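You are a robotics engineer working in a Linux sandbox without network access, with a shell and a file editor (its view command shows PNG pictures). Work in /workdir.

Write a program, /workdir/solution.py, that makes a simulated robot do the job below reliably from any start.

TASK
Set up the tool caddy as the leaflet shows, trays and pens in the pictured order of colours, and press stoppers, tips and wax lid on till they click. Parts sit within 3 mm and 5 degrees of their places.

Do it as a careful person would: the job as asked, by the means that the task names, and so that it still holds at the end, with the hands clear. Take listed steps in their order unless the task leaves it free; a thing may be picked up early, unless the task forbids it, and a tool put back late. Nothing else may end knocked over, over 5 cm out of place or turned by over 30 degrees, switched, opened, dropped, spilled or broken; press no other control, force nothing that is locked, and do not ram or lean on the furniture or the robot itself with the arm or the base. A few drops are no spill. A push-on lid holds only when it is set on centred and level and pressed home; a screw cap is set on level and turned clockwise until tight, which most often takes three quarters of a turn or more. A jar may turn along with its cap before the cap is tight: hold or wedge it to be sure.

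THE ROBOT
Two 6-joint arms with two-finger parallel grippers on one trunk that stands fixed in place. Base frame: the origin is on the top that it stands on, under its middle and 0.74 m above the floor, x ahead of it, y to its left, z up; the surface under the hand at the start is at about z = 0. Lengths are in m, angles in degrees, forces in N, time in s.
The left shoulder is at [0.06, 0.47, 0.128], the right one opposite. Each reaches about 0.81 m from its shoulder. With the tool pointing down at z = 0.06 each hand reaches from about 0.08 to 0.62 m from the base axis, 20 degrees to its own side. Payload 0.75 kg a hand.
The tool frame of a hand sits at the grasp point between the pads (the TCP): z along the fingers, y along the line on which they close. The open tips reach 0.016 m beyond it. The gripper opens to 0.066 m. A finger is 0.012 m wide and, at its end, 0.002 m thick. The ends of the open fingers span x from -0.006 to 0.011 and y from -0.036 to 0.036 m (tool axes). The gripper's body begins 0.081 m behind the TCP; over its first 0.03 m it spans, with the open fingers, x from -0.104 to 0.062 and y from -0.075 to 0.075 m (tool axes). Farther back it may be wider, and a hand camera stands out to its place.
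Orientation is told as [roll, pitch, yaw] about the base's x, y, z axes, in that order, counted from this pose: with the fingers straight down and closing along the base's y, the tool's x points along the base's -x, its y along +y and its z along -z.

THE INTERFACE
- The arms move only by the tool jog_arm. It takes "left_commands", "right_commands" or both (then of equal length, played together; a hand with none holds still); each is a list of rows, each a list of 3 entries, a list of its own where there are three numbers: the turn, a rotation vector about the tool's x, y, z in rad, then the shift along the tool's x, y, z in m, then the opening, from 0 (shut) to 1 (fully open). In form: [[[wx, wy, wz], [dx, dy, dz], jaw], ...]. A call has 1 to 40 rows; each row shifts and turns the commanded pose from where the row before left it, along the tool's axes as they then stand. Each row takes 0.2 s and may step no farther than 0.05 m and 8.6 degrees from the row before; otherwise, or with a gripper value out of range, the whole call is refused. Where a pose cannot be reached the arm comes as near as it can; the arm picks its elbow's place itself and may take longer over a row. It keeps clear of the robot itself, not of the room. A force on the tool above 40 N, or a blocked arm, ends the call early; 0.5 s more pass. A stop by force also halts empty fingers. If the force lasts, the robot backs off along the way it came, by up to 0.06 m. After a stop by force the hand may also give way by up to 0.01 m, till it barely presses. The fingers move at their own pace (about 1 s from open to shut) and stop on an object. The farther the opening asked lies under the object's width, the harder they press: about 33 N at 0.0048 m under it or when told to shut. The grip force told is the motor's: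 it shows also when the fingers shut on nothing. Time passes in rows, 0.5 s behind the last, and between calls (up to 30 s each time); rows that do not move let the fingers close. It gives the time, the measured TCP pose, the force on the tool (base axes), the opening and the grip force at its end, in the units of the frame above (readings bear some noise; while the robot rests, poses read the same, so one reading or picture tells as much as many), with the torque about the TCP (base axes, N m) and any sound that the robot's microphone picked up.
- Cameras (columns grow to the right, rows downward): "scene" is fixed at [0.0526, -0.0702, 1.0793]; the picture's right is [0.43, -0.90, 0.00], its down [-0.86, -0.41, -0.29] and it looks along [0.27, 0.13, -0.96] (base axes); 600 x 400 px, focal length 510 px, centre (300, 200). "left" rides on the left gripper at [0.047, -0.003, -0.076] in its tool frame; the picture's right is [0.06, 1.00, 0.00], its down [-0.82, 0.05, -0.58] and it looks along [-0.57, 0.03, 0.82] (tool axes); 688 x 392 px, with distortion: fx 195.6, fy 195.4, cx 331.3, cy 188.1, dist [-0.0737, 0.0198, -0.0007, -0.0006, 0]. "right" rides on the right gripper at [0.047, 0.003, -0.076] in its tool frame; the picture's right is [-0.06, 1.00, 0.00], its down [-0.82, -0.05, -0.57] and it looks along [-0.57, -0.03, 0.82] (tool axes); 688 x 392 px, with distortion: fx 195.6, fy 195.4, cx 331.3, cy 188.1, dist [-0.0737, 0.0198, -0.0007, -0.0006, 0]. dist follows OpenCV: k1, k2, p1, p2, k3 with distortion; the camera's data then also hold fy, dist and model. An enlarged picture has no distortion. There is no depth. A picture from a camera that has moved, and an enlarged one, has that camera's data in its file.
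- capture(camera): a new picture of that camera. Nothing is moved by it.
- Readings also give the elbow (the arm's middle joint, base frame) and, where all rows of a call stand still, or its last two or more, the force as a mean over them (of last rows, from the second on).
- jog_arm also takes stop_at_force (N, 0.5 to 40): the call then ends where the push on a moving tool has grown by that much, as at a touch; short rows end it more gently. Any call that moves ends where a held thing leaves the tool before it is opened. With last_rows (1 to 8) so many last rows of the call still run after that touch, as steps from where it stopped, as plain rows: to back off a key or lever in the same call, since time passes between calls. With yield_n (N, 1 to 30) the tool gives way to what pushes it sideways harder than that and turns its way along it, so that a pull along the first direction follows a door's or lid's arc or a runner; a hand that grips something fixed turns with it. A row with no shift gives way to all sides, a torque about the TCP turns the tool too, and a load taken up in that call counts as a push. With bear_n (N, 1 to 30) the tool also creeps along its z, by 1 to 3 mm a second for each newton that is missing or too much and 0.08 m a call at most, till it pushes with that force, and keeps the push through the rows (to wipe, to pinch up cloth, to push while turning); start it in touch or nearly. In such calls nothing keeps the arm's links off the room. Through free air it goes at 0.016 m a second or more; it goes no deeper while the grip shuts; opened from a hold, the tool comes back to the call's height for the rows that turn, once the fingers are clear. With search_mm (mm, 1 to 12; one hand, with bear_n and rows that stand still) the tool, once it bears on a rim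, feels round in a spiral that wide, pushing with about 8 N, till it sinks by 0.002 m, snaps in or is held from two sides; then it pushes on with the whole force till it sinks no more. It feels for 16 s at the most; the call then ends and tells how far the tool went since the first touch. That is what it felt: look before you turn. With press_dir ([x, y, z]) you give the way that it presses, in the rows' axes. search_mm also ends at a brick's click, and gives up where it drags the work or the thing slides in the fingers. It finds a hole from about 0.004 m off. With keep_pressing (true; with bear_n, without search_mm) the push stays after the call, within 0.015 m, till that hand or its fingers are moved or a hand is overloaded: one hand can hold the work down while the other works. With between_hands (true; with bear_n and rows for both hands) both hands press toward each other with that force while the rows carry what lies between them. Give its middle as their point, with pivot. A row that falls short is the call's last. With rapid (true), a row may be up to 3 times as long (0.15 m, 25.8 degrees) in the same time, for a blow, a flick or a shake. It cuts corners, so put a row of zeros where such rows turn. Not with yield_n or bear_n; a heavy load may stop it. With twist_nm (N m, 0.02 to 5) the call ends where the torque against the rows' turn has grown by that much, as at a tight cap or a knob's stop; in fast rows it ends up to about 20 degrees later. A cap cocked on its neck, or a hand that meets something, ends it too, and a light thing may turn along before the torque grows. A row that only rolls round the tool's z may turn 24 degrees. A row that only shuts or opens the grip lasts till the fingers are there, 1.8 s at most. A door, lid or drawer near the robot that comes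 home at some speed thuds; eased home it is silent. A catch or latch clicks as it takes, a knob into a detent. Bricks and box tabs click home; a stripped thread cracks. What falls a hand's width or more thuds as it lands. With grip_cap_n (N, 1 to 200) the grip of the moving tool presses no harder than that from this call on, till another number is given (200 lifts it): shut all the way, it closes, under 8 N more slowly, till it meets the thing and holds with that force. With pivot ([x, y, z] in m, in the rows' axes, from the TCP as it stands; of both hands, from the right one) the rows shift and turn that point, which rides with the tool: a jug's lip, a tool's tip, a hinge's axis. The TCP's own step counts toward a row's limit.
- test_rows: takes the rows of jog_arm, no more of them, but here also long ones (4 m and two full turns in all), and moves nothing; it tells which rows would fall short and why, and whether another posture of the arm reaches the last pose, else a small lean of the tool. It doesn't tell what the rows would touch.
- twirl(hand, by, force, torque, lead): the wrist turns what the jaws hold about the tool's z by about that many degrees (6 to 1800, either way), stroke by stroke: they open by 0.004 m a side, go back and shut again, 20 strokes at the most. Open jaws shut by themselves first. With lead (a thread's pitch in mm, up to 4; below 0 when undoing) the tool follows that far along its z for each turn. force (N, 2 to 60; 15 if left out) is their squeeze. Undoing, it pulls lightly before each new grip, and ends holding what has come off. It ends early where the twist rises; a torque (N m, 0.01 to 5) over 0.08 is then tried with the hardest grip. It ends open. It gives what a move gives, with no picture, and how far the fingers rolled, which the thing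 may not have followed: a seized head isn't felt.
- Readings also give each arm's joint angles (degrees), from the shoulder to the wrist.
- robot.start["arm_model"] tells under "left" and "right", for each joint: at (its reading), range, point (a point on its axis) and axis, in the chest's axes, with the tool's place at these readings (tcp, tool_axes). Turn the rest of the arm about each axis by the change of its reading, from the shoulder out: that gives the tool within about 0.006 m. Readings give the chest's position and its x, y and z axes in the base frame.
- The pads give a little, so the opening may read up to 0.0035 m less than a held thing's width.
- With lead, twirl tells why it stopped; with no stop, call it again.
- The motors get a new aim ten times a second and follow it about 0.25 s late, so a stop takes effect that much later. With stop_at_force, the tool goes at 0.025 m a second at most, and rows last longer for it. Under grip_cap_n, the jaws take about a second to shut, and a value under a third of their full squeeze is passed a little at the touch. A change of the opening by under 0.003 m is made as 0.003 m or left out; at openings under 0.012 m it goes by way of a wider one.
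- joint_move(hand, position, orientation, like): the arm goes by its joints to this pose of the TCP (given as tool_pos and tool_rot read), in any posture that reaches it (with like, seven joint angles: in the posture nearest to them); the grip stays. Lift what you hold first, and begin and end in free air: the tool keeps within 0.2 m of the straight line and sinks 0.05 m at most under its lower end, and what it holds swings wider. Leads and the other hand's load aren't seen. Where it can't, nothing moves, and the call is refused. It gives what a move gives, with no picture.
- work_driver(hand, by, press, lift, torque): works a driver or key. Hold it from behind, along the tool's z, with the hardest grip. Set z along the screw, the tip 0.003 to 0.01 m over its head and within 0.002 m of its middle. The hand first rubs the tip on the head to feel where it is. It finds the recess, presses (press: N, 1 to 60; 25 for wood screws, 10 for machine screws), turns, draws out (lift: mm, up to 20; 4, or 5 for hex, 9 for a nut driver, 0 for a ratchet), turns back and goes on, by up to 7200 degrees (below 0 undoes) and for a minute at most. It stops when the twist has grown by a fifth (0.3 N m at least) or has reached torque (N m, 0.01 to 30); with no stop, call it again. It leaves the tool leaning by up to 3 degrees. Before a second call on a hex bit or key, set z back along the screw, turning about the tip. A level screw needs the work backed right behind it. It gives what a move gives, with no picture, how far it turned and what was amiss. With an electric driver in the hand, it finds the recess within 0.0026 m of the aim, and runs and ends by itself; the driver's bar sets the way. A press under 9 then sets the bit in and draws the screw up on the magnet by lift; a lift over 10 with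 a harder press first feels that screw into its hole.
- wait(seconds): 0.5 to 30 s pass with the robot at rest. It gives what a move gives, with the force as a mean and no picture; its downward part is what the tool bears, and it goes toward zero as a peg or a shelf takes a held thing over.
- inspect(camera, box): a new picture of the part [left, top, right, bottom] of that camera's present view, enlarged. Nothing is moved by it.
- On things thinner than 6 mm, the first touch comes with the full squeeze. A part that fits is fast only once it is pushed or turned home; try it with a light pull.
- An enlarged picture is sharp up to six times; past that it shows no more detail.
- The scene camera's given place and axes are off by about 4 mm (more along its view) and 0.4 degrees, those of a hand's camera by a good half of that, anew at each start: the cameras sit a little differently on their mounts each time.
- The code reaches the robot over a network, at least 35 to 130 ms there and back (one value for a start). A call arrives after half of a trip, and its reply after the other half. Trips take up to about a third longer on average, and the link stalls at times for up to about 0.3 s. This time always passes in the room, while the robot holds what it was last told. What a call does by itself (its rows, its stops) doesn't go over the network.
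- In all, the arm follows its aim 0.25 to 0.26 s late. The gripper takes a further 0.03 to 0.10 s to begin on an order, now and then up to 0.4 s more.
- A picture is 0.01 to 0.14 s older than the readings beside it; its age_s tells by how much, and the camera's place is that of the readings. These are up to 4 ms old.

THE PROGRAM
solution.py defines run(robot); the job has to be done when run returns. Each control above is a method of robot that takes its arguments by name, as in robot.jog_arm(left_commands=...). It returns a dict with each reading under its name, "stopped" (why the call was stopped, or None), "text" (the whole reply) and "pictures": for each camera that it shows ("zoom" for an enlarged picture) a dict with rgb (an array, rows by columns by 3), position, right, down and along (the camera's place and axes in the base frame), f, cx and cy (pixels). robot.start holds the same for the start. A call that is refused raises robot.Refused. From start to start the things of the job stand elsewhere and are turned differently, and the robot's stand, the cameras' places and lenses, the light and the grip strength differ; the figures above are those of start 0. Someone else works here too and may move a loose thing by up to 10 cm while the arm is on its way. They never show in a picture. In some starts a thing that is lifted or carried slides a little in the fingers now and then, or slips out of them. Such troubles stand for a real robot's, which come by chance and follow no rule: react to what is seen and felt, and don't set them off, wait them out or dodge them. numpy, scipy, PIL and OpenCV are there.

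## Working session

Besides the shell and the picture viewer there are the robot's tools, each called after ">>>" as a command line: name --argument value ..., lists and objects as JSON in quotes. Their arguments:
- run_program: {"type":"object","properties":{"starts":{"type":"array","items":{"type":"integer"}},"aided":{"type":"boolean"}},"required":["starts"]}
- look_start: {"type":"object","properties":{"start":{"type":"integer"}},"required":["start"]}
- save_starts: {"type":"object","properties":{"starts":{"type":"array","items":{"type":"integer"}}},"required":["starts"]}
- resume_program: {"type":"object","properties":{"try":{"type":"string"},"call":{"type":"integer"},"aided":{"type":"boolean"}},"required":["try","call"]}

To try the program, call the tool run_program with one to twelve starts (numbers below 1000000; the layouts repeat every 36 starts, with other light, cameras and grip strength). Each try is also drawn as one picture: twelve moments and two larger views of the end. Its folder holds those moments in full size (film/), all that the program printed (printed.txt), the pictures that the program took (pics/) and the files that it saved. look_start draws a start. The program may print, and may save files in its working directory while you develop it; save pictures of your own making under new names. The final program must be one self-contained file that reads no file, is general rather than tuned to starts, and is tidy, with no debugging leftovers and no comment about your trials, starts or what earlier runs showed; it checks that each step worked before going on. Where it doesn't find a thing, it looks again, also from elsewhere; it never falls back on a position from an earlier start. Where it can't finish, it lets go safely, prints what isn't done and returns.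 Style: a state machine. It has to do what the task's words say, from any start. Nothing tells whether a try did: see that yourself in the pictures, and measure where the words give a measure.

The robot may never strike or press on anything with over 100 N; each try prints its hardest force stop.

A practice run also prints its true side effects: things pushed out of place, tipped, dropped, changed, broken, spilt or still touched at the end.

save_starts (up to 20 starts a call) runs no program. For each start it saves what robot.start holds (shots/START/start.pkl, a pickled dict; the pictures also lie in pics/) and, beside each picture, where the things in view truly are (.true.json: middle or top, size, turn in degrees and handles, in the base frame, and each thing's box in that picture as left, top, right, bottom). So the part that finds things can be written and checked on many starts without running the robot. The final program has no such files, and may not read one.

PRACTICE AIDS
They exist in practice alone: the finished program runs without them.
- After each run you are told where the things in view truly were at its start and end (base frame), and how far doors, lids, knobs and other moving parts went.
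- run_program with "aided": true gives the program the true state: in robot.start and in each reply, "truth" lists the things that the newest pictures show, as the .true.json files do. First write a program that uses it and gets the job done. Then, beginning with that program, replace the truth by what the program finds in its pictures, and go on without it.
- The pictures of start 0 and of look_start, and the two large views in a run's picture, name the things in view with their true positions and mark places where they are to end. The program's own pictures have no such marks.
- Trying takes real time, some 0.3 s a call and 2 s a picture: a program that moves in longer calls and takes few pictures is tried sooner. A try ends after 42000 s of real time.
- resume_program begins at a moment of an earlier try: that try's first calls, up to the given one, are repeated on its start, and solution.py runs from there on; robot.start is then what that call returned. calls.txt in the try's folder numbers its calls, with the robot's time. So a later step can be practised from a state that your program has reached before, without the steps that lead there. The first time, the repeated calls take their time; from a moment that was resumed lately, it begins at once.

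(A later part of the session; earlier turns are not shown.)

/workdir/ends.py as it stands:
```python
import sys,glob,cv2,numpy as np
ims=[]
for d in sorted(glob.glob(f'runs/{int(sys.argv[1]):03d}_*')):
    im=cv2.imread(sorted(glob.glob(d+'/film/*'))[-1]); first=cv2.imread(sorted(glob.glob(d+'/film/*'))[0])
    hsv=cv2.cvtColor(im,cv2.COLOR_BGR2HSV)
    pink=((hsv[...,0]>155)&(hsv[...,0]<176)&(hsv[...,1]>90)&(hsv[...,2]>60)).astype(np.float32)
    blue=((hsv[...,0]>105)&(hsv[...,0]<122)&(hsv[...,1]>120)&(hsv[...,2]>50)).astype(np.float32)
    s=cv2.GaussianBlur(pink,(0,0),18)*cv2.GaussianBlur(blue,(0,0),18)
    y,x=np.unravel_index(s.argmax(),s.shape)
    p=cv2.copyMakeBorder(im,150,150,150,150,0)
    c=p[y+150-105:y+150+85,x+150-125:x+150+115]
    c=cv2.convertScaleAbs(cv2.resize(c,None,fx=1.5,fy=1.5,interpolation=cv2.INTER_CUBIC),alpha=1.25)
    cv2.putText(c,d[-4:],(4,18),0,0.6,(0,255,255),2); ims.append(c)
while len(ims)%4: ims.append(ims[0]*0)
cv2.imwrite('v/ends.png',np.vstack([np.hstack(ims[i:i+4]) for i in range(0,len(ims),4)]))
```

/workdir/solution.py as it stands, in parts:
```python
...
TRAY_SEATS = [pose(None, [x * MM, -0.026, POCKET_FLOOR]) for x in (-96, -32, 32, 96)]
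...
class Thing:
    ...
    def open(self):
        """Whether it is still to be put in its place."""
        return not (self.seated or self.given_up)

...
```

View /workdir/v/ends.png

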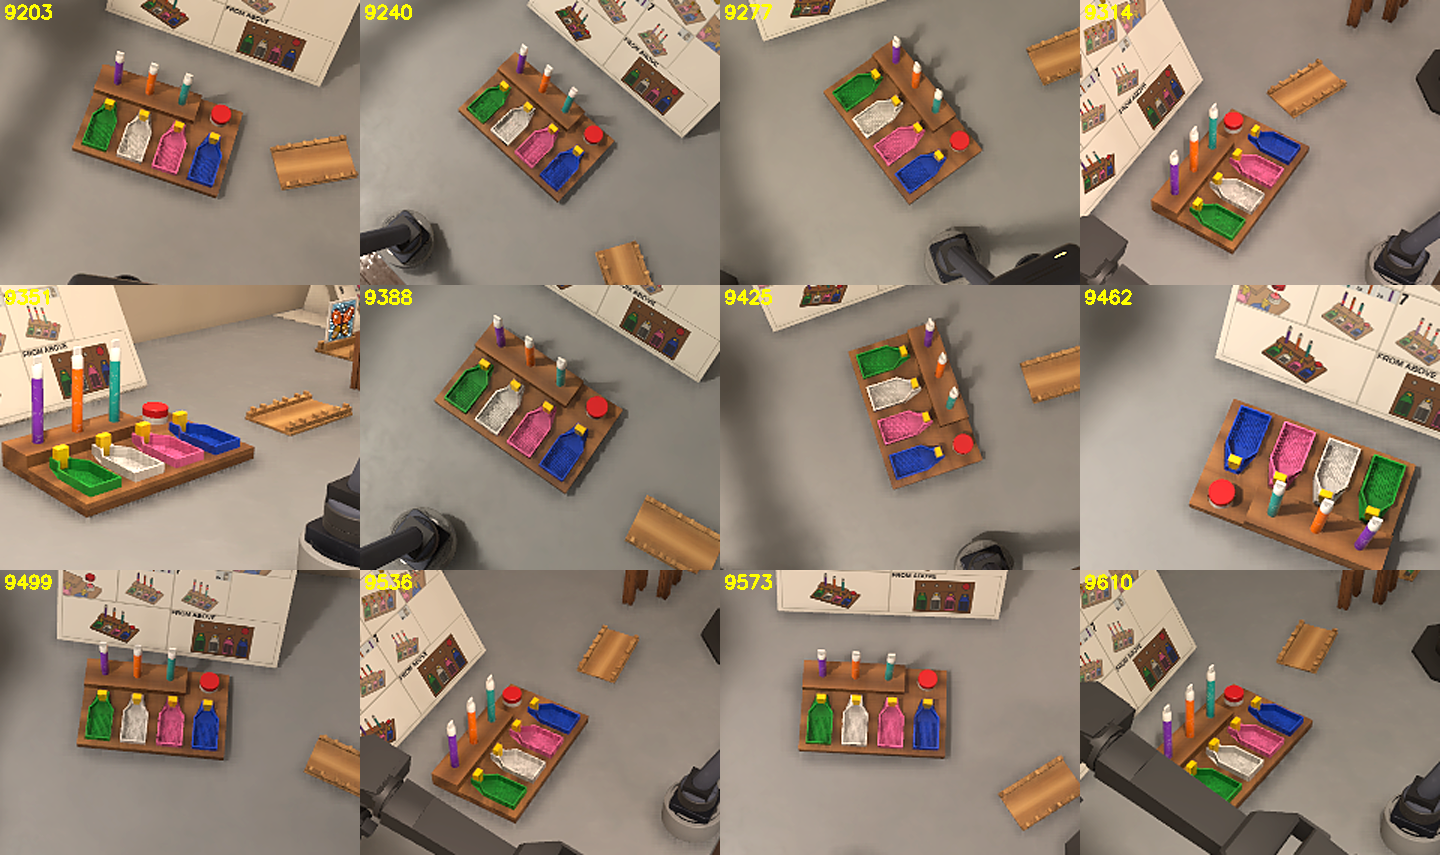

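>>> run_program --starts '[9647,9684,9721,9758,9795,9832,9869,9906,9943,9980,10017,10054]'

```text
start 9647: the program ran to its end; ended at 996 s after 617 calls; force stops 0; side effects: none; picture: runs/091_start9647/film.png
truly, at the start (base frame, m): tool caddy middle [0.33, -0.02, 0.017], turned -90.0 degrees; spouted tray middle [0.341, 0.37, 0.009], turned 22.0 degrees; spouted tray middle [0.549, 0.231, 0.009], turned -25.0 degrees; spouted tray middle [0.467, 0.365, 0.009], turned -150.0 degrees; spouted tray middle [0.417, 0.256, 0.009], turned 112.0 degrees; resin pen middle [0.313, -0.418, 0.019], turned -94.0 degrees; resin pen middle [0.32, -0.321, 0.019], turned -94.0 degrees; resin pen middle [0.316, -0.37, 0.019], turned -94.0 degrees; wax pot middle [0.337, -0.215, 0.011], turned 34.0 degrees; spout stopper middle [0.288, 0.16, 0.005], turned 13.0 degrees; spout stopper middle [0.246, 0.261, 0.005], turned 137.0 degrees; spout stopper middle [0.352, 0.14, 0.005], turned -49.0 degrees; spout stopper middle [0.104, 0.103, 0.005], turned 68.0 degrees; placer tip middle [0.169, -0.049, 0.007], turned 169.0 degrees; placer tip middle [0.46, -0.347, 0.007], turned -121.0 degrees; placer tip middle [0.181, -0.244, 0.007], turned 38.0 degrees
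truly, at the end (base frame, m): tool caddy middle [0.33, -0.02, 0.017], turned -90.0 degrees; spouted tray middle [0.305, 0.076, 0.021], turned -90.0 degrees; spouted tray middle [0.305, 0.013, 0.021], turned -90.0 degrees; spouted tray middle [0.305, -0.052, 0.021], turned -90.0 degrees; spouted tray middle [0.304, -0.115, 0.021], turned -90.0 degrees; resin pen middle [0.388, 0.076, 0.068], turned 86.0 degrees; resin pen middle [0.388, 0.016, 0.068], turned -174.0 degrees; resin pen middle [0.388, -0.044, 0.068], turned 98.0 degrees; wax pot middle [0.387, -0.116, 0.023], turned -102.0 degrees; spout stopper middle [0.342, 0.013, 0.029], turned 90.0 degrees; spout stopper middle [0.342, -0.052, 0.029], turned 90.0 degrees; spout stopper middle [0.342, 0.076, 0.029], turned 90.0 degrees; spout stopper middle [0.341, -0.115, 0.029], turned 90.0 degrees; placer tip middle [0.388, 0.015, 0.129], turned 90.0 degrees; placer tip middle [0.388, 0.076, 0.129], turned -90.0 degrees; placer tip middle [0.388, -0.044, 0.129], turned -90.0 degrees
The caddy is set up.

start 9684: the program ran to its end; ended at 991 s after 608 calls; force stops 0; side effects: none; picture: runs/091_start9684/film.png
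truly, at the start (base frame, m): tool caddy middle [0.334, 0.006, 0.017], turned -91.0 degrees; spouted tray middle [0.258, 0.269, 0.009], turned 154.0 degrees; spouted tray middle [0.12, 0.113, 0.009], turned -9.0 degrees; spouted tray middle [0.379, 0.41, 0.009], turned 52.0 degrees; spouted tray middle [0.469, 0.205, 0.009], turned 5.0 degrees; resin pen middle [0.252, -0.351, 0.019], turned -80.0 degrees; resin pen middle [0.236, -0.255, 0.019], turned -80.0 degrees; resin pen middle [0.244, -0.304, 0.019], turned -80.0 degrees; wax pot middle [0.193, -0.163, 0.011], turned 42.0 degrees; spout stopper middle [0.385, 0.303, 0.005], turned 79.0 degrees; spout stopper middle [0.155, 0.299, 0.005], turned -133.0 degrees; spout stopper middle [0.546, 0.283, 0.005], turned -39.0 degrees; spout stopper middle [0.395, 0.175, 0.005], turned 30.0 degrees; placer tip middle [0.362, -0.171, 0.007], turned 131.0 degrees; placer tip middle [0.355, -0.292, 0.007], turned -114.0 degrees; placer tip middle [0.359, -0.443, 0.007], turned 107.0 degrees
truly, at the end (base frame, m): tool caddy middle [0.334, 0.006, 0.017], turned -91.0 degrees; spouted tray middle [0.312, 0.103, 0.021], turned -92.0 degrees; spouted tray middle [0.31, 0.039, 0.021], turned -92.0 degrees; spouted tray middle [0.308, -0.025, 0.021], turned -91.0 degrees; spouted tray middle [0.307, -0.089, 0.021], turned -92.0 degrees; resin pen middle [0.395, 0.1, 0.068], turned 95.0 degrees; resin pen middle [0.394, 0.04, 0.068], turned -173.0 degrees; resin pen middle [0.391, -0.02, 0.068], turned 161.0 degrees; wax pot middle [0.39, -0.092, 0.023], turned -96.0 degrees; spout stopper middle [0.345, -0.026, 0.029], turned 89.0 degrees; spout stopper middle [0.349, 0.101, 0.029], turned 88.0 degrees; spout stopper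 middle [0.347, 0.038, 0.029], turned 88.0 degrees; spout stopper middle [0.344, -0.091, 0.029], turned 88.0 degrees; placer tip middle [0.395, 0.1, 0.129], turned -92.0 degrees; placer tip middle [0.394, 0.04, 0.129], turned -92.0 degrees; placer tip middle [0.391, -0.02, 0.129], turned -91.0 degrees
The caddy is set up.

start 9721: the program ran to its end; ended at 1099 s after 641 calls; force stops 0; side effects: none; picture: runs/091_start9721/film.png
truly, at the start (base frame, m): tool caddy middle [0.377, -0.056, 0.017], turned -99.0 degrees; spouted tray middle [0.231, 0.185, 0.009], turned -145.0 degrees; spouted tray middle [0.16, 0.319, 0.009], turned -149.0 degrees; spouted tray middle [0.38, 0.291, 0.009], turned 156.0 degrees; spouted tray middle [0.146, -0.025, 0.009], turned 82.0 degrees; resin pen middle [0.222, -0.356, 0.019], turned -52.0 degrees; resin pen middle [0.162, -0.28, 0.019], turned -52.0 degrees; resin pen middle [0.192, -0.319, 0.019], turned -52.0 degrees; wax pot middle [0.13, -0.106, 0.011], turned 152.0 degrees; spout stopper middle [0.446, 0.366, 0.005], turned -164.0 degrees; spout stopper middle [0.417, 0.209, 0.005], turned 31.0 degrees; spout stopper middle [0.31, 0.244, 0.005], turned 169.0 degrees; spout stopper middle [0.356, 0.144, 0.005], turned 145.0 degrees; placer tip middle [0.21, -0.108, 0.007], turned -48.0 degrees; placer tip middle [0.372, -0.427, 0.007], turned -1.0 degrees; placer tip middle [0.349, -0.294, 0.007], turned -134.0 degrees
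truly, at the end (base frame, m): tool caddy middle [0.377, -0.056, 0.017], turned -99.0 degrees; spouted tray middle [0.367, 0.043, 0.021], turned -99.0 degrees; spouted tray middle [0.357, -0.02, 0.021], turned -99.0 degrees; spouted tray middle [0.346, -0.083, 0.021], turned -100.0 degrees; spouted tray middle [0.337, -0.147, 0.021], turned -99.0 degrees; resin pen middle [0.449, 0.029, 0.068], turned 104.0 degrees; resin pen middle [0.441, -0.029, 0.068], turned 91.0 degrees; resin pen middle [0.43, -0.089, 0.068], turned 82.0 degrees; wax pot middle [0.419, -0.16, 0.023], turned -40.0 degrees; spout stopper middle [0.373, -0.152, 0.029], turned 81.0 degrees; spout stopper middle [0.404, 0.037, 0.029], turned 81.0 degrees; spout stopper middle [0.383, -0.09, 0.029], turned 80.0 degrees; spout stopper middle [0.394, -0.026, 0.029], turned 81.0 degrees; placer tip middle [0.43, -0.089, 0.129], turned -100.0 degrees; placer tip middle [0.449, 0.029, 0.129], turned 79.0 degrees; placer tip middle [0.441, -0.029, 0.129], turned 81.0 degrees
The caddy is set up.

start 9758: the program ran to its end; ended at 1073 s after 646 calls; force stops 0; side effects: none; picture: runs/091_start9758/film.png
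truly, at the start (base frame, m): tool caddy middle [0.349, -0.027, 0.017], turned -92.0 degrees; spouted tray middle [0.382, 0.427, 0.009], turned -54.0 degrees; spouted tray middle [0.219, 0.173, 0.009], turned 8.0 degrees; spouted tray middle [0.626, 0.252, 0.009], turned 124.0 degrees; spouted tray middle [0.172, 0.042, 0.009], turned -85.0 degrees; resin pen middle [0.242, -0.365, 0.019], turned -89.0 degrees; resin pen middle [0.24, -0.267, 0.019], turned -89.0 degrees; resin pen middle [0.241, -0.317, 0.019], turned -89.0 degrees; wax pot middle [0.196, -0.169, 0.011], turned -74.0 degrees; spout stopper middle [0.473, 0.225, 0.005], turned 123.0 degrees; spout stopper middle [0.295, 0.273, 0.005], turned 56.0 degrees; spout stopper middle [0.297, 0.369, 0.005], turned 62.0 degrees; spout stopper middle [0.403, 0.156, 0.005], turned -137.0 degrees; placer tip middle [0.47, -0.004, 0.007], turned -161.0 degrees; placer tip middle [0.555, -0.378, 0.007], turned -164.0 degrees; placer tip middle [0.421, -0.272, 0.007], turned -159.0 degrees
truly, at the end (base frame, m): tool caddy middle [0.349, -0.027, 0.017], turned -92.0 degrees; spouted tray middle [0.326, 0.07, 0.021], turned -92.0 degrees; spouted tray middle [0.325, 0.006, 0.021], turned -92.0 degrees; spouted tray middle [0.321, -0.058, 0.021], turned -92.0 degrees; spouted tray middle [0.319, -0.122, 0.021], turned -92.0 degrees; resin pen middle [0.41, 0.068, 0.068], turned 156.0 degrees; resin pen middle [0.408, 0.007, 0.068], turned 94.0 degrees; resin pen middle [0.406, -0.052, 0.068], turned 52.0 degrees; wax pot middle [0.403, -0.125, 0.023], turned -118.0 degrees; spout stopper middle [0.363, 0.069, 0.029], turned 88.0 degrees; spout stopper middle [0.356, -0.123, 0.029], turned 88.0 degrees;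 spout stopper middle [0.361, 0.004, 0.029], turned 88.0 degrees; spout stopper middle [0.358, -0.059, 0.029], turned 88.0 degrees; placer tip middle [0.406, -0.052, 0.129], turned 88.0 degrees; placer tip middle [0.41, 0.068, 0.13], turned -92.0 degrees; placer tip middle [0.408, 0.007, 0.129], turned -92.0 degrees
blue tray: it has moved
The caddy is set up.

start 9795: the program ran to its end; ended at 1083 s after 662 calls; force stops 0; side effects: none; picture: runs/091_start9795/film.png
truly, at the start (base frame, m): tool caddy middle [0.226, -0.001, 0.017], turned 165.0 degrees; spouted tray middle [0.232, 0.266, 0.009], turned 126.0 degrees; spouted tray middle [0.374, 0.442, 0.009], turned 18.0 degrees; spouted tray middle [0.231, 0.411, 0.009], turned -35.0 degrees; spouted tray middle [0.374, 0.18, 0.009], turned 63.0 degrees; resin pen middle [0.264, -0.363, 0.019], turned -60.0 degrees; resin pen middle [0.216, -0.278, 0.019], turned -60.0 degrees; resin pen middle [0.24, -0.321, 0.019], turned -60.0 degrees; wax pot middle [0.435, -0.066, 0.011], turned -177.0 degrees; spout stopper middle [0.653, 0.159, 0.005], turned -53.0 degrees; spout stopper middle [0.421, 0.089, 0.005], turned 77.0 degrees; spout stopper middle [0.584, 0.316, 0.005], turned 75.0 degrees; spout stopper middle [0.519, 0.313, 0.005], turned 34.0 degrees; placer tip middle [0.338, -0.166, 0.007], turned 146.0 degrees; placer tip middle [0.415, -0.416, 0.007], turned -138.0 degrees; placer tip middle [0.497, -0.376, 0.007], turned -83.0 degrees
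truly, at the end (base frame, m): tool caddy middle [0.226, 0.0, 0.017], turned 164.0 degrees; spouted tray middle [0.325, -0.002, 0.021], turned 164.0 degrees; spouted tray middle [0.263, 0.016, 0.021], turned 164.0 degrees; spouted tray middle [0.202, 0.033, 0.021], turned 165.0 degrees; spouted tray middle [0.14, 0.051, 0.021], turned 165.0 degrees; resin pen middle [0.302, -0.082, 0.068], turned 41.0 degrees; resin pen middle [0.244, -0.066, 0.068], turned 52.0 degrees; resin pen middle [0.187, -0.05, 0.068], turned 114.0 degrees; wax pot middle [0.117, -0.031, 0.023], turned -87.0 degrees; spout stopper middle [0.13, 0.015, 0.029], turned -15.0 degrees; spout stopper middle [0.192, -0.003, 0.029], turned -15.0 degrees; spout stopper middle [0.315, -0.037, 0.029], turned -15.0 degrees; spout stopper middle [0.253, -0.019, 0.029], turned -16.0 degrees; placer tip middle [0.245, -0.066, 0.13], turned 165.0 degrees; placer tip middle [0.187, -0.05, 0.129], turned -16.0 degrees; placer tip middle [0.302, -0.082, 0.129], turned 164.0 degrees
The caddy is set up.

start 9832: the program ran to its end; ended at 972 s after 631 calls; force stops 0; side effects: none; picture: runs/091_start9832/film.png
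truly, at the start (base frame, m): tool caddy middle [0.314, -0.059, 0.017], turned -90.0 degrees; spouted tray middle [0.4, 0.244, 0.009], turned 52.0 degrees; spouted tray middle [0.283, 0.277, 0.009], turned 132.0 degrees; spouted tray middle [0.406, 0.356, 0.009], turned -162.0 degrees; spouted tray middle [0.158, 0.17, 0.009], turned -85.0 degrees; resin pen middle [0.417, -0.404, 0.019], turned -63.0 degrees; resin pen middle [0.373, -0.317, 0.019], turned -63.0 degrees; resin pen middle [0.396, -0.361, 0.019], turned -63.0 degrees; wax pot middle [0.443, -0.185, 0.011], turned -20.0 degrees; spout stopper middle [0.336, 0.41, 0.005], turned -13.0 degrees; spout stopper middle [0.219, 0.422, 0.005], turned -119.0 degrees; spout stopper middle [0.408, 0.148, 0.005], turned -10.0 degrees; spout stopper middle [0.548, 0.33, 0.005], turned 37.0 degrees; placer tip middle [0.177, -0.198, 0.007], turned 97.0 degrees; placer tip middle [0.229, -0.331, 0.007], turned -93.0 degrees; placer tip middle [0.266, -0.292, 0.007], turned 77.0 degrees
truly, at the end (base frame, m): tool caddy middle [0.314, -0.059, 0.017], turned -90.0 degrees; spouted tray middle [0.289, 0.037, 0.021], turned -90.0 degrees; spouted tray middle [0.288, -0.027, 0.021], turned -90.0 degrees; spouted tray middle [0.287, -0.091, 0.021], turned -90.0 degrees; spouted tray middle [0.288, -0.155, 0.021], turned -90.0 degrees; resin pen middle [0.372, 0.037, 0.068], turned 82.0 degrees; resin pen middle [0.373, -0.023, 0.068], turned 80.0 degrees; resin pen middle [0.372, -0.083, 0.068], turned 98.0 degrees; wax pot middle [0.372, -0.155, 0.023], turned -26.0 degrees; spout stopper middle [0.325, -0.155, 0.029], turned -91.0 degrees; spout stopper middle [0.326, 0.037, 0.029], turned 90.0 degrees; spout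 stopper middle [0.324, -0.091, 0.029], turned 90.0 degrees; spout stopper middle [0.325, -0.027, 0.029], turned 90.0 degrees; placer tip middle [0.372, -0.083, 0.129], turned -91.0 degrees; placer tip middle [0.372, 0.037, 0.129], turned 91.0 degrees; placer tip middle [0.373, -0.023, 0.129], turned -91.0 degrees
The caddy is set up.

start 9869: the program ran to its end; ended at 1117 s after 680 calls; force stops 0; side effects: none; picture: runs/091_start9869/film.png
truly, at the start (base frame, m): tool caddy middle [0.241, 0.197, 0.017], turned 1.0 degrees; spouted tray middle [0.23, 0.511, 0.009], turned -115.0 degrees; spouted tray middle [0.395, 0.51, 0.009], turned -6.0 degrees; spouted tray middle [0.463, 0.608, 0.009], turned 106.0 degrees; spouted tray middle [0.03, 0.27, 0.009], turned 175.0 degrees; resin pen middle [0.239, -0.12, 0.019], turned -102.0 degrees; resin pen middle [0.26, -0.024, 0.019], turned -102.0 degrees; resin pen middle [0.249, -0.073, 0.019], turned -102.0 degrees; wax pot middle [0.4, 0.072, 0.011], turned 0.0 degrees; spout stopper middle [0.276, 0.416, 0.005], turned -124.0 degrees; spout stopper middle [0.37, 0.704, 0.005], turned -179.0 degrees; spout stopper middle [0.205, 0.385, 0.005], turned 51.0 degrees; placer tip middle [0.341, 0.333, 0.007], turned -120.0 degrees; placer tip middle [0.334, -0.175, 0.007], turned 175.0 degrees; placer tip middle [0.466, -0.158, 0.007], turned 17.0 degrees; wax pot lid middle [0.295, 0.049, 0.006], turned -42.0 degrees
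truly, at the end (base frame, m): tool caddy middle [0.241, 0.198, 0.017], turned 1.0 degrees; spouted tray middle [0.145, 0.17, 0.021], turned 1.0 degrees; spouted tray middle [0.21, 0.17, 0.021], turned 1.0 degrees; spouted tray middle [0.274, 0.172, 0.021], turned 1.0 degrees; spouted tray middle [0.338, 0.173, 0.021], turned 1.0 degrees; resin pen middle [0.144, 0.254, 0.068], turned 72.0 degrees; resin pen middle [0.204, 0.255, 0.068], turned -126.0 degrees; resin pen middle [0.265, 0.256, 0.068], turned 148.0 degrees; wax pot middle [0.336, 0.258, 0.023], turned 131.0 degrees; spout stopper middle [0.338, 0.21, 0.029], turned -179.0 degrees; spout stopper middle [0.145, 0.207, 0.029], turned -179.0 degrees; spout stopper middle [0.274, 0.209, 0.029], turned -179.0 degrees; spout stopper middle [0.21, 0.207, 0.029], turned 1.0 degrees; placer tip middle [0.144, 0.254, 0.129], turned -179.0 degrees; placer tip middle [0.264, 0.256, 0.13], turned 0.0 degrees; placer tip middle [0.204, 0.255, 0.13], turned 2.0 degrees
white tray: it has moved
The caddy is set up.

start 9906: the program ran to its end; ended at 1056 s after 644 calls; force stops 0; side effects: none; picture: runs/091_start9906/film.png
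truly, at the start (base frame, m): tool caddy middle [0.312, 0.035, 0.017], turned -11.0 degrees; spouted tray middle [0.285, 0.214, 0.009], turned 172.0 degrees; spouted tray middle [0.432, 0.211, 0.009], turned 174.0 degrees; spouted tray middle [0.312, 0.363, 0.009], turned -34.0 degrees; spouted tray middle [0.087, 0.159, 0.009], turned 132.0 degrees; resin pen middle [0.379, -0.352, 0.019], turned -104.0 degrees; resin pen middle [0.402, -0.257, 0.019], turned -104.0 degrees; resin pen middle [0.39, -0.305, 0.019], turned -104.0 degrees; wax pot middle [0.121, -0.078, 0.011], turned 154.0 degrees; spout stopper middle [0.351, 0.225, 0.005], turned 101.0 degrees; spout stopper middle [0.355, 0.177, 0.005], turned -2.0 degrees; spout stopper middle [0.418, 0.355, 0.005], turned -55.0 degrees; spout stopper middle [0.203, 0.369, 0.005], turned -78.0 degrees; placer tip middle [0.263, -0.103, 0.007], turned -49.0 degrees; placer tip middle [0.166, -0.187, 0.007], turned 154.0 degrees; placer tip middle [0.49, -0.297, 0.007], turned 69.0 degrees
truly, at the end (base frame, m): tool caddy middle [0.312, 0.035, 0.017], turned -11.0 degrees; spouted tray middle [0.213, 0.028, 0.021], turned -11.0 degrees; spouted tray middle [0.275, 0.016, 0.021], turned -11.0 degrees; spouted tray middle [0.339, 0.004, 0.021], turned -11.0 degrees; spouted tray middle [0.402, -0.009, 0.021], turned -11.0 degrees; resin pen middle [0.229, 0.11, 0.068], turned 100.0 degrees; resin pen middle [0.288, 0.099, 0.068], turned 148.0 degrees; resin pen middle [0.347, 0.087, 0.068], turned -152.0 degrees; wax pot middle [0.416, 0.074, 0.023], turned 23.0 degrees; spout stopper middle [0.282, 0.052, 0.029], turned -11.0 degrees; spout stopper middle [0.22, 0.064, 0.029], turned -12.0 degrees; spout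 stopper middle [0.345, 0.04, 0.029], turned -10.0 degrees; spout stopper middle [0.409, 0.027, 0.029], turned -11.0 degrees; placer tip middle [0.347, 0.087, 0.129], turned 169.0 degrees; placer tip middle [0.288, 0.099, 0.129], turned 169.0 degrees; placer tip middle [0.229, 0.11, 0.129], turned 170.0 degrees
tip of the orange pen: it has moved
The caddy is set up.

start 9943: the program ran to its end; ended at 1089 s after 672 calls; force stops 0; side effects: none; picture: runs/091_start9943/film.png
truly, at the start (base frame, m): tool caddy middle [0.258, 0.087, 0.017], turned 28.0 degrees; spouted tray middle [0.466, 0.097, 0.009], turned -176.0 degrees; spouted tray middle [0.369, 0.547, 0.009], turned 93.0 degrees; spouted tray middle [0.59, 0.363, 0.009], turned 173.0 degrees; spouted tray middle [0.195, 0.327, 0.009], turned 93.0 degrees; resin pen middle [0.283, -0.238, 0.019], turned -101.0 degrees; resin pen middle [0.301, -0.142, 0.019], turned -101.0 degrees; resin pen middle [0.292, -0.191, 0.019], turned -101.0 degrees; wax pot middle [0.464, -0.075, 0.011], turned -80.0 degrees; spout stopper middle [0.395, 0.284, 0.005], turned -49.0 degrees; spout stopper middle [0.456, 0.256, 0.005], turned -161.0 degrees; spout stopper middle [0.489, 0.384, 0.005], turned -138.0 degrees; spout stopper middle [0.335, 0.425, 0.005], turned 22.0 degrees; placer tip middle [0.477, 0.002, 0.007], turned 58.0 degrees; placer tip middle [0.198, -0.175, 0.007], turned 131.0 degrees; placer tip middle [0.447, -0.163, 0.007], turned 40.0 degrees
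truly, at the end (base frame, m): tool caddy middle [0.258, 0.087, 0.017], turned 27.0 degrees; spouted tray middle [0.184, 0.019, 0.021], turned 28.0 degrees; spouted tray middle [0.241, 0.049, 0.021], turned 28.0 degrees; spouted tray middle [0.298, 0.078, 0.021], turned 27.0 degrees; spouted tray middle [0.355, 0.108, 0.021], turned 28.0 degrees; resin pen middle [0.146, 0.095, 0.068], turned -164.0 degrees; resin pen middle [0.199, 0.122, 0.068], turned -122.0 degrees; resin pen middle [0.253, 0.15, 0.068], turned -163.0 degrees; wax pot middle [0.316, 0.183, 0.023], turned 173.0 degrees; spout stopper middle [0.338, 0.141, 0.029], turned -153.0 degrees; spout stopper middle [0.167, 0.052, 0.029], turned 28.0 degrees; spout stopper middle [0.224, 0.082, 0.029], turned -152.0 degrees; spout stopper middle [0.281, 0.111, 0.029], turned -153.0 degrees; placer tip middle [0.146, 0.095, 0.13], turned 27.0 degrees; placer tip middle [0.253, 0.15, 0.129], turned 27.0 degrees; placer tip middle [0.199, 0.122, 0.129], turned 28.0 degrees
pink tray: it has moved
The caddy is set up.

start 9980: the program ran to its end; ended at 1049 s after 624 calls; force stops 0; side effects: none; picture: runs/091_start9980/film.png
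truly, at the start (base frame, m): tool caddy middle [0.28, 0.03, 0.017], turned -90.0 degrees; spouted tray middle [0.127, 0.306, 0.009], turned -104.0 degrees; spouted tray middle [0.331, 0.3, 0.009], turned -123.0 degrees; spouted tray middle [0.29, 0.406, 0.009], turned -92.0 degrees; spouted tray middle [0.109, 0.047, 0.009], turned -151.0 degrees; resin pen middle [0.226, -0.301, 0.019], turned -100.0 degrees; resin pen middle [0.243, -0.205, 0.019], turned -100.0 degrees; resin pen middle [0.234, -0.254, 0.019], turned -100.0 degrees; wax pot middle [0.082, -0.093, 0.011], turned -90.0 degrees; spout stopper middle [0.4, 0.09, 0.005], turned -26.0 degrees; spout stopper middle [0.467, 0.394, 0.005], turned 124.0 degrees; spout stopper middle [0.395, 0.384, 0.005], turned -96.0 degrees; spout stopper middle [0.428, 0.299, 0.005], turned -149.0 degrees; placer tip middle [0.415, 0.022, 0.007], turned -117.0 degrees; placer tip middle [0.398, -0.349, 0.007], turned -138.0 degrees; placer tip middle [0.41, -0.229, 0.007], turned -101.0 degrees
truly, at the end (base frame, m): tool caddy middle [0.28, 0.03, 0.017], turned -90.0 degrees; spouted tray middle [0.254, 0.126, 0.021], turned -90.0 degrees; spouted tray middle [0.254, 0.061, 0.021], turned -90.0 degrees; spouted tray middle [0.254, -0.001, 0.021], turned -90.0 degrees; spouted tray middle [0.255, -0.066, 0.021], turned -90.0 degrees; resin pen middle [0.338, 0.125, 0.068], turned 110.0 degrees; resin pen middle [0.338, 0.066, 0.068], turned 98.0 degrees; resin pen middle [0.338, 0.006, 0.068], turned 71.0 degrees; wax pot middle [0.339, -0.066, 0.023], turned 132.0 degrees; spout stopper middle [0.291, 0.126, 0.029], turned 91.0 degrees; spout stopper middle [0.292, -0.067, 0.029], turned 90.0 degrees; spout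 stopper middle [0.291, -0.001, 0.029], turned 90.0 degrees; spout stopper middle [0.291, 0.061, 0.029], turned 90.0 degrees; placer tip middle [0.338, 0.065, 0.129], turned 90.0 degrees; placer tip middle [0.338, 0.006, 0.129], turned -89.0 degrees; placer tip middle [0.338, 0.126, 0.129], turned -91.0 degrees
stopper of the blue tray: it has moved
The caddy is set up.

start 10017: the program ran to its end; ended at 940 s after 581 calls; force stops 0; side effects: none; picture: runs/091_start10017/film.png
truly, at the start (base frame, m): tool caddy middle [0.25, -0.067, 0.017], turned -172.0 degrees; spouted tray middle [0.346, 0.302, 0.009], turned -71.0 degrees; spouted tray middle [0.461, 0.121, 0.009], turned -9.0 degrees; spouted tray middle [0.495, 0.407, 0.009], turned -119.0 degrees; spouted tray middle [0.304, 0.17, 0.009], turned -91.0 degrees; resin pen middle [0.236, -0.4, 0.019], turned -105.0 degrees; resin pen middle [0.261, -0.306, 0.019], turned -105.0 degrees; resin pen middle [0.248, -0.354, 0.019], turned -105.0 degrees; wax pot middle [0.19, -0.221, 0.011], turned -102.0 degrees; spout stopper middle [0.219, 0.144, 0.005], turned -100.0 degrees; spout stopper middle [0.247, 0.102, 0.005], turned 123.0 degrees; spout stopper middle [0.443, -0.05, 0.005], turned -6.0 degrees; spout stopper middle [0.318, 0.089, 0.005], turned 167.0 degrees; placer tip middle [0.398, 0.162, 0.007], turned -108.0 degrees; placer tip middle [0.266, -0.246, 0.007], turned 86.0 degrees; wax pot lid middle [0.137, 0.091, 0.006], turned -24.0 degrees
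truly, at the end (base frame, m): tool caddy middle [0.25, -0.066, 0.017], turned -172.0 degrees; spouted tray middle [0.341, -0.027, 0.021], turned -172.0 degrees; spouted tray middle [0.278, -0.037, 0.021], turned -172.0 degrees; spouted tray middle [0.215, -0.046, 0.021], turned -172.0 degrees; spouted tray middle [0.152, -0.054, 0.021], turned -172.0 degrees; resin pen middle [0.353, -0.11, 0.068], turned 103.0 degrees; resin pen middle [0.294, -0.119, 0.068], turned 155.0 degrees; resin pen middle [0.235, -0.127, 0.068], turned -176.0 degrees; wax pot middle [0.164, -0.137, 0.023], turned 94.0 degrees; spout stopper middle [0.157, -0.091, 0.029], turned -172.0 degrees; spout stopper middle [0.22, -0.082, 0.029], turned 8.0 degrees; spout stopper middle [0.283, -0.073, 0.029], turned -172.0 degrees; spout stopper middle [0.346, -0.064, 0.029], turned 8.0 degrees; placer tip middle [0.235, -0.127, 0.129], turned -173.0 degrees; placer tip middle [0.294, -0.119, 0.129], turned -173.0 degrees; placer tip middle [0.353, -0.11, 0.129], turned -172.0 degrees
The caddy is set up.

start 10054: the program ran to its end; ended at 1009 s after 635 calls; force stops 0; side effects: none; picture: runs/091_start10054/film.png
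truly, at the start (base frame, m): tool caddy middle [0.365, -0.003, 0.017], turned -100.0 degrees; spouted tray middle [0.52, 0.391, 0.009], turned 59.0 degrees; spouted tray middle [0.371, 0.266, 0.009], turned 75.0 degrees; spouted tray middle [0.395, 0.463, 0.009], turned 127.0 degrees; spouted tray middle [0.178, 0.105, 0.009], turned -51.0 degrees; resin pen middle [0.242, -0.397, 0.019], turned -82.0 degrees; resin pen middle [0.228, -0.3, 0.019], turned -82.0 degrees; resin pen middle [0.235, -0.35, 0.019], turned -82.0 degrees; wax pot middle [0.209, -0.169, 0.011], turned 129.0 degrees; spout stopper middle [0.269, 0.199, 0.005], turned -143.0 degrees; spout stopper middle [0.461, 0.214, 0.005], turned -179.0 degrees; spout stopper middle [0.333, 0.348, 0.005], turned -10.0 degrees; spout stopper middle [0.161, 0.204, 0.005], turned 40.0 degrees; placer tip middle [0.204, -0.064, 0.007], turned 124.0 degrees; placer tip middle [0.29, -0.238, 0.007], turned 49.0 degrees; placer tip middle [0.41, -0.37, 0.007], turned 61.0 degrees
truly, at the end (base frame, m): tool caddy middle [0.365, -0.003, 0.017], turned -100.0 degrees; spouted tray middle [0.358, 0.096, 0.021], turned -100.0 degrees; spouted tray middle [0.346, 0.033, 0.021], turned -100.0 degrees; spouted tray middle [0.334, -0.03, 0.021], turned -100.0 degrees; spouted tray middle [0.322, -0.092, 0.021], turned -101.0 degrees; resin pen middle [0.44, 0.082, 0.068], turned 175.0 degrees; resin pen middle [0.429, 0.022, 0.068], turned 101.0 degrees; resin pen middle [0.418, -0.037, 0.068], turned 88.0 degrees; wax pot middle [0.405, -0.107, 0.023], turned -150.0 degrees; spout stopper middle [0.394, 0.09, 0.029], turned 80.0 degrees; spout stopper middle [0.37, -0.037, 0.029], turned 79.0 degrees; spout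 stopper middle [0.358, -0.099, 0.029], turned 79.0 degrees; spout stopper middle [0.382, 0.026, 0.029], turned 79.0 degrees; placer tip middle [0.418, -0.037, 0.129], turned -101.0 degrees; placer tip middle [0.44, 0.082, 0.129], turned -100.0 degrees; placer tip middle [0.429, 0.023, 0.129], turned -101.0 degrees
The caddy is set up.
```

```bash
cd /workdir && python ends.py 91 && cat t82.py | head -60; ls runs/091_start9647; for d in runs/091_*; do echo $d; cat $d/printed.txt; done
```

```text
import numpy as np,sys
sys.path.insert(0,'src'); from parts import *
# mm: caddy(x,y,turn); 4 trays (x,y,turn); 3 pens; pot; 4 stoppers (turn); 3 tips (turn)
D={
7427:"330 80 -90;304 176 -90,305 112 -90,304 48 -90,305 -16 -90;388 176,388 116,388 57;388 -16;342 112 90,342 -16 90,341 176 90,341 48 90;388 116 90,388 176 -90,388 57 -90",
7464:"342 -12 -87;311 82 -87,314 18 -87,318 -45 -87,322 -109 -86;394 87,397 27,401 -33;406 -104;359 -107 93,348 84 93,355 -43 93,351 20 94;401 -33 -88,397 27 -87,394 87 -86",
7501:"331 -42 -91;307 54 -91,306 -10 -91,304 -74 -91,304 -139 -91;391 52,389 -8,389 -67;387 -140;343 -10 89,341 -75 89,341 -139 89,344 54 89;389 -67 -91,391 53 -92,390 -8 -91",
7538:"280 30 -90;254 126 -90,254 62 -90,254 -1 -90,254 -66 -89;338 127,338 67,338 6;338 -65;291 -1 90,291 126 89,291 -65 91,291 62 90;339 6 -90,338 127 91,338 67 -90",
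7575:"349 23 -95;333 121 -95,327 57 -95,321 -6 -95,315 -70 -95;416 114,410 53,405 -7;398 -78;351 -73 85,364 54 84,358 -9 84,369 117 85;405 -6 -96,416 114 -96,410 53 -96",
7612:"340 -45 -94;321 52 -94,317 -11 -94,313 -74 -94,309 -139 -94;404 47,401 -13,397 -72;392 -145;358 50 86,350 -77 86,354 -14 86,346 -142 86;401 -12 -94,404 48 -94,397 -72 -95",
7649:"200 -35 180;297 -9 -180,233 -8 180,168 -9 180,104 -8 179;296 -93,236 -93,176 -93;104 -92;104 -45 -1,168 -46 0,233 -45 180,297 -46 180;176 -93 0,236 -92 179,296 -93 179",
7686:"299 -48 -9;200 -60 -9,263 -68 -9,327 -79 -9,390 -89 -9;213 24,272 15,331 6;403 -5;269 -32 -9,396 -52 -9,206 -23 -9,333 -43 -9;213 24 -9,331 6 170,272 15 171",
7723:"331 -20 -90;305 76 -90,305 12 -90,305 -52 -90,305 -116 -90;389 76,389 16,389 -44;389 -116;342 -116 90,342 12 90,342 -52 90,342 75 90;389 -44 -90,389 16 -91,389 76 90",
7760:"330 -20 -90;305 76 -90,305 12 -90,305 -52 -90,304 -116 -90;388 76,388 16,388 -44;388 -117;342 76 90,342 12 90,342 -52 90,341 -116 90;388 16 -89,388 -44 -92,388 76 89",
7797:"234 -29 -89;206 66 -89,208 3 -89,209 -61 -89,211 -125 -88;289 69,291 9,292 -51;294 -123;245 4 91,248 -124 91,243 67 -88,246 -61 91;292 -51 -89,289 69 -89,291 9 -87",
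7834:"345 -23 -93;324 74 -93,321 10 -93,317 -53 -93,314 -118 -93;407 70,405 10,402 -50;397 -122;354 -55 87,361 72 87,351 -120 87,358 8 87;402 -50 -93,407 70 87,405 10 -94"}
S=[TRAY_SEATS,PEN_SEATS,[POT_SEAT],[T@STOPPER_SEAT for T in TRAY_SEATS],[T@TIP_SEAT for T in PEN_SEATS]]
for k,s in D.items():
    g=[[list(map(float,p.split())) for p in q.split(',')] for q in s.split(';')]
    c=g[0][0]; R=rz(c[2]*RAD)[:2,:2]; d=[];a=[]
    for i,(ps,seats) in enumerate(zip(g[1:],S)):
        for p in ps:
            d.append(min(np.linalg.norm(R.T@(np.array(p[:2])-c[:2])-T[:2,3]*1000) for T in seats))
            m=360 if i==0 else 180
            if len(p)>2: a.append(abs((p[2]-c[2]+m/2)%m-m/2))
    print(k,'worst %.1f mm, %.0f deg'%(max(d),max(a)))
calls.txt
film
film.png
pics
printed.txt
solution.py
runs/091_start10017
The caddy is set up.
runs/091_start10054
The caddy is set up.
runs/091_start9647
The caddy is set up.
runs/091_start9684
The caddy is set up.
runs/091_start9721
The caddy is set up.
runs/091_start9758
blue tray: it has moved
The caddy is set up.
runs/091_start9795
The caddy is set up.
runs/091_start9832
The caddy is set up.
runs/091_start9869
white tray: it has moved
The caddy is set up.
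runs/091_start9906
tip of the orange pen: it has moved
The caddy is set up.
runs/091_start9943
pink tray: it has moved
The caddy is set up.
runs/091_start9980
stopper of the blue tray: it has moved
The caddy is set up.
```

View /workdir/v/ends.png

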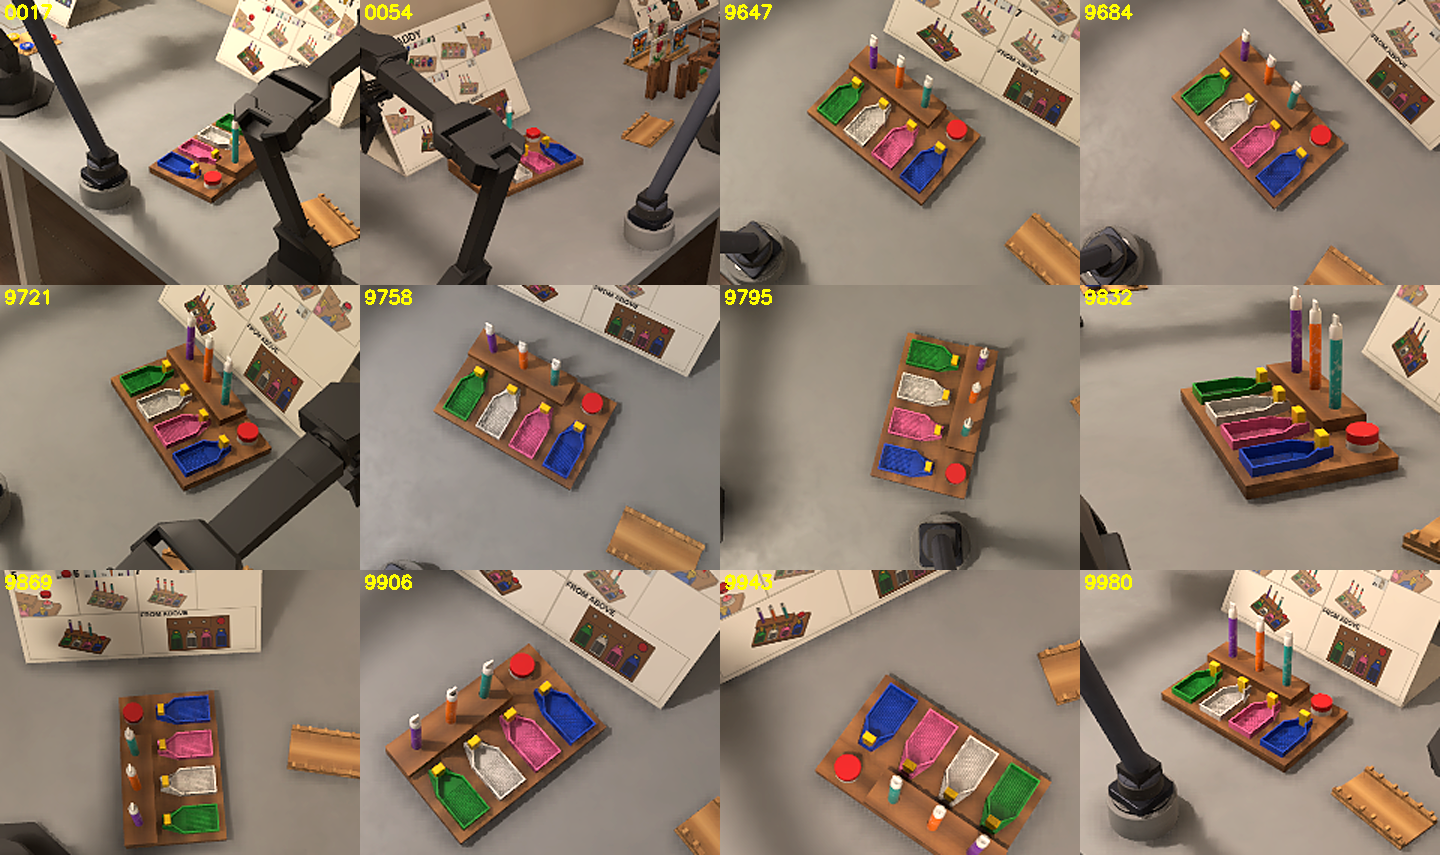

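```bash
cd /workdir && python - <<'E'
import re
s=open('t82.py').read()
head=s[:s.index('D={')]; tail=s[s.index('S=[TRAY_SEATS'):]
D='''D={
9647:"330 -20 -90;305 76 -90,305 13 -90,305 -52 -90,304 -115 -90;388 76,388 16,388 -44;387 -116;342 13 90,342 -52 90,342 76 90,341 -115 90;388 15 90,388 76 -90,388 -44 -90",
9684:"334 6 -91;312 103 -92,310 39 -92,308 -25 -91,307 -89 -92;395 100,394 40,391 -20;390 -92;345 -26 89,349 101 88,347 38 88,344 -91 88;395 100 -92,394 40 -92,391 -20 -91",
9721:"377 -56 -99;367 43 -99,357 -20 -99,346 -83 -100,337 -147 -99;449 29,441 -29,430 -89;419 -160;373 -152 81,404 37 81,383 -90 80,394 -26 81;430 -89 -100,449 29 79,441 -29 81",
9758:"349 -27 -92;326 70 -92,325 6 -92,321 -58 -92,319 -122 -92;410 68,408 7,406 -52;403 -125;363 69 88,356 -123 88,361 4 88,358 -59 88;406 -52 88,410 68 -92,408 7 -92",
9795:"226 0 164;325 -2 164,263 16 164,202 33 165,140 51 165;302 -82,244 -66,187 -50;117 -31;130 15 -15,192 -3 -15,315 -37 -15,253 -19 -16;245 -66 165,187 -50 -16,302 -82 164",
9832:"314 -59 -90;289 37 -90,288 -27 -90,287 -91 -90,288 -155 -90;372 37,373 -23,372 -83;372 -155;325 -155 -91,326 37 90,324 -91 90,325 -27 90;372 -83 -91,372 37 91,373 -23 -91",
9869:"241 198 1;145 170 1,210 170 1,274 172 1,338 173 1;144 254,204 255,265 256;336 258;338 210 -179,145 207 -179,274 209 -179,210 207 1;144 254 -179,264 256 0,204 255 2",
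9906:"312 35 -11;213 28 -11,275 16 -11,339 4 -11,402 -9 -11;229 110,288 99,347 87;416 74;282 52 -11,220 64 -12,345 40 -10,409 27 -11;347 87 169,288 99 169,229 110 170",
9943:"258 87 27;184 19 28,241 49 28,298 78 27,355 108 28;146 95,199 122,253 150;316 183;338 141 -153,167 52 28,224 82 -152,281 111 -153;146 95 27,253 150 27,199 122 28",
9980:"280 30 -90;254 126 -90,254 61 -90,254 -1 -90,255 -66 -90;338 125,338 66,338 6;339 -66;291 126 91,292 -67 90,291 -1 90,291 61 90;338 65 90,338 6 -89,338 126 -91",
10017:"250 -66 -172;341 -27 -172,278 -37 -172,215 -46 -172,152 -54 -172;353 -110,294 -119,235 -127;164 -137;157 -91 -172,220 -82 8,283 -73 -172,346 -64 8;235 -127 -173,294 -119 -173,353 -110 -172",
10054:"365 -3 -100;358 96 -100,346 33 -100,334 -30 -100,322 -92 -101;440 82,429 22,418 -37;405 -107;394 90 80,370 -37 79,358 -99 79,382 26 79;418 -37 -101,440 82 -100,429 23 -101"}
'''
exec(head+D+tail)
E
for s in 9647 9684 9721 9758 9795 9832 9869 9906 9943 9980 10017 10054; do echo -n "$s clicks: "; grep -ci click runs/091_start$s/calls.txt; done; ls runs/091_start10017/film; cmp solution.py runs/091_start10054/solution.py && echo unchanged
```

```text
9647 worst 1.4 mm, 0 deg
9684 worst 2.4 mm, 1 deg
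9721 worst 1.2 mm, 2 deg
9758 worst 1.1 mm, 0 deg
9795 worst 1.9 mm, 1 deg
9832 worst 1.1 mm, 1 deg
9869 worst 1.9 mm, 1 deg
9906 worst 1.4 mm, 1 deg
9943 worst 1.4 mm, 1 deg
9980 worst 1.3 mm, 1 deg
10017 worst 1.3 mm, 1 deg
10054 worst 1.9 mm, 1 deg
9647 clicks: 0
9684 clicks: 0
9721 clicks: 0
9758 clicks: 0
9795 clicks: 0
9832 clicks: 0
9869 clicks: 0
9906 clicks: 0
9943 clicks: 0
9980 clicks: 0
10017 clicks: 0
10054 clicks: 0
00_0s.png
01_26s.png
02_71s.png
03_97s.png
04_133s.png
05_225s.png
06_280s.png
07_390s.png
08_493s.png
09_615s.png
10_854s.png
11_940s.png
unchanged
```

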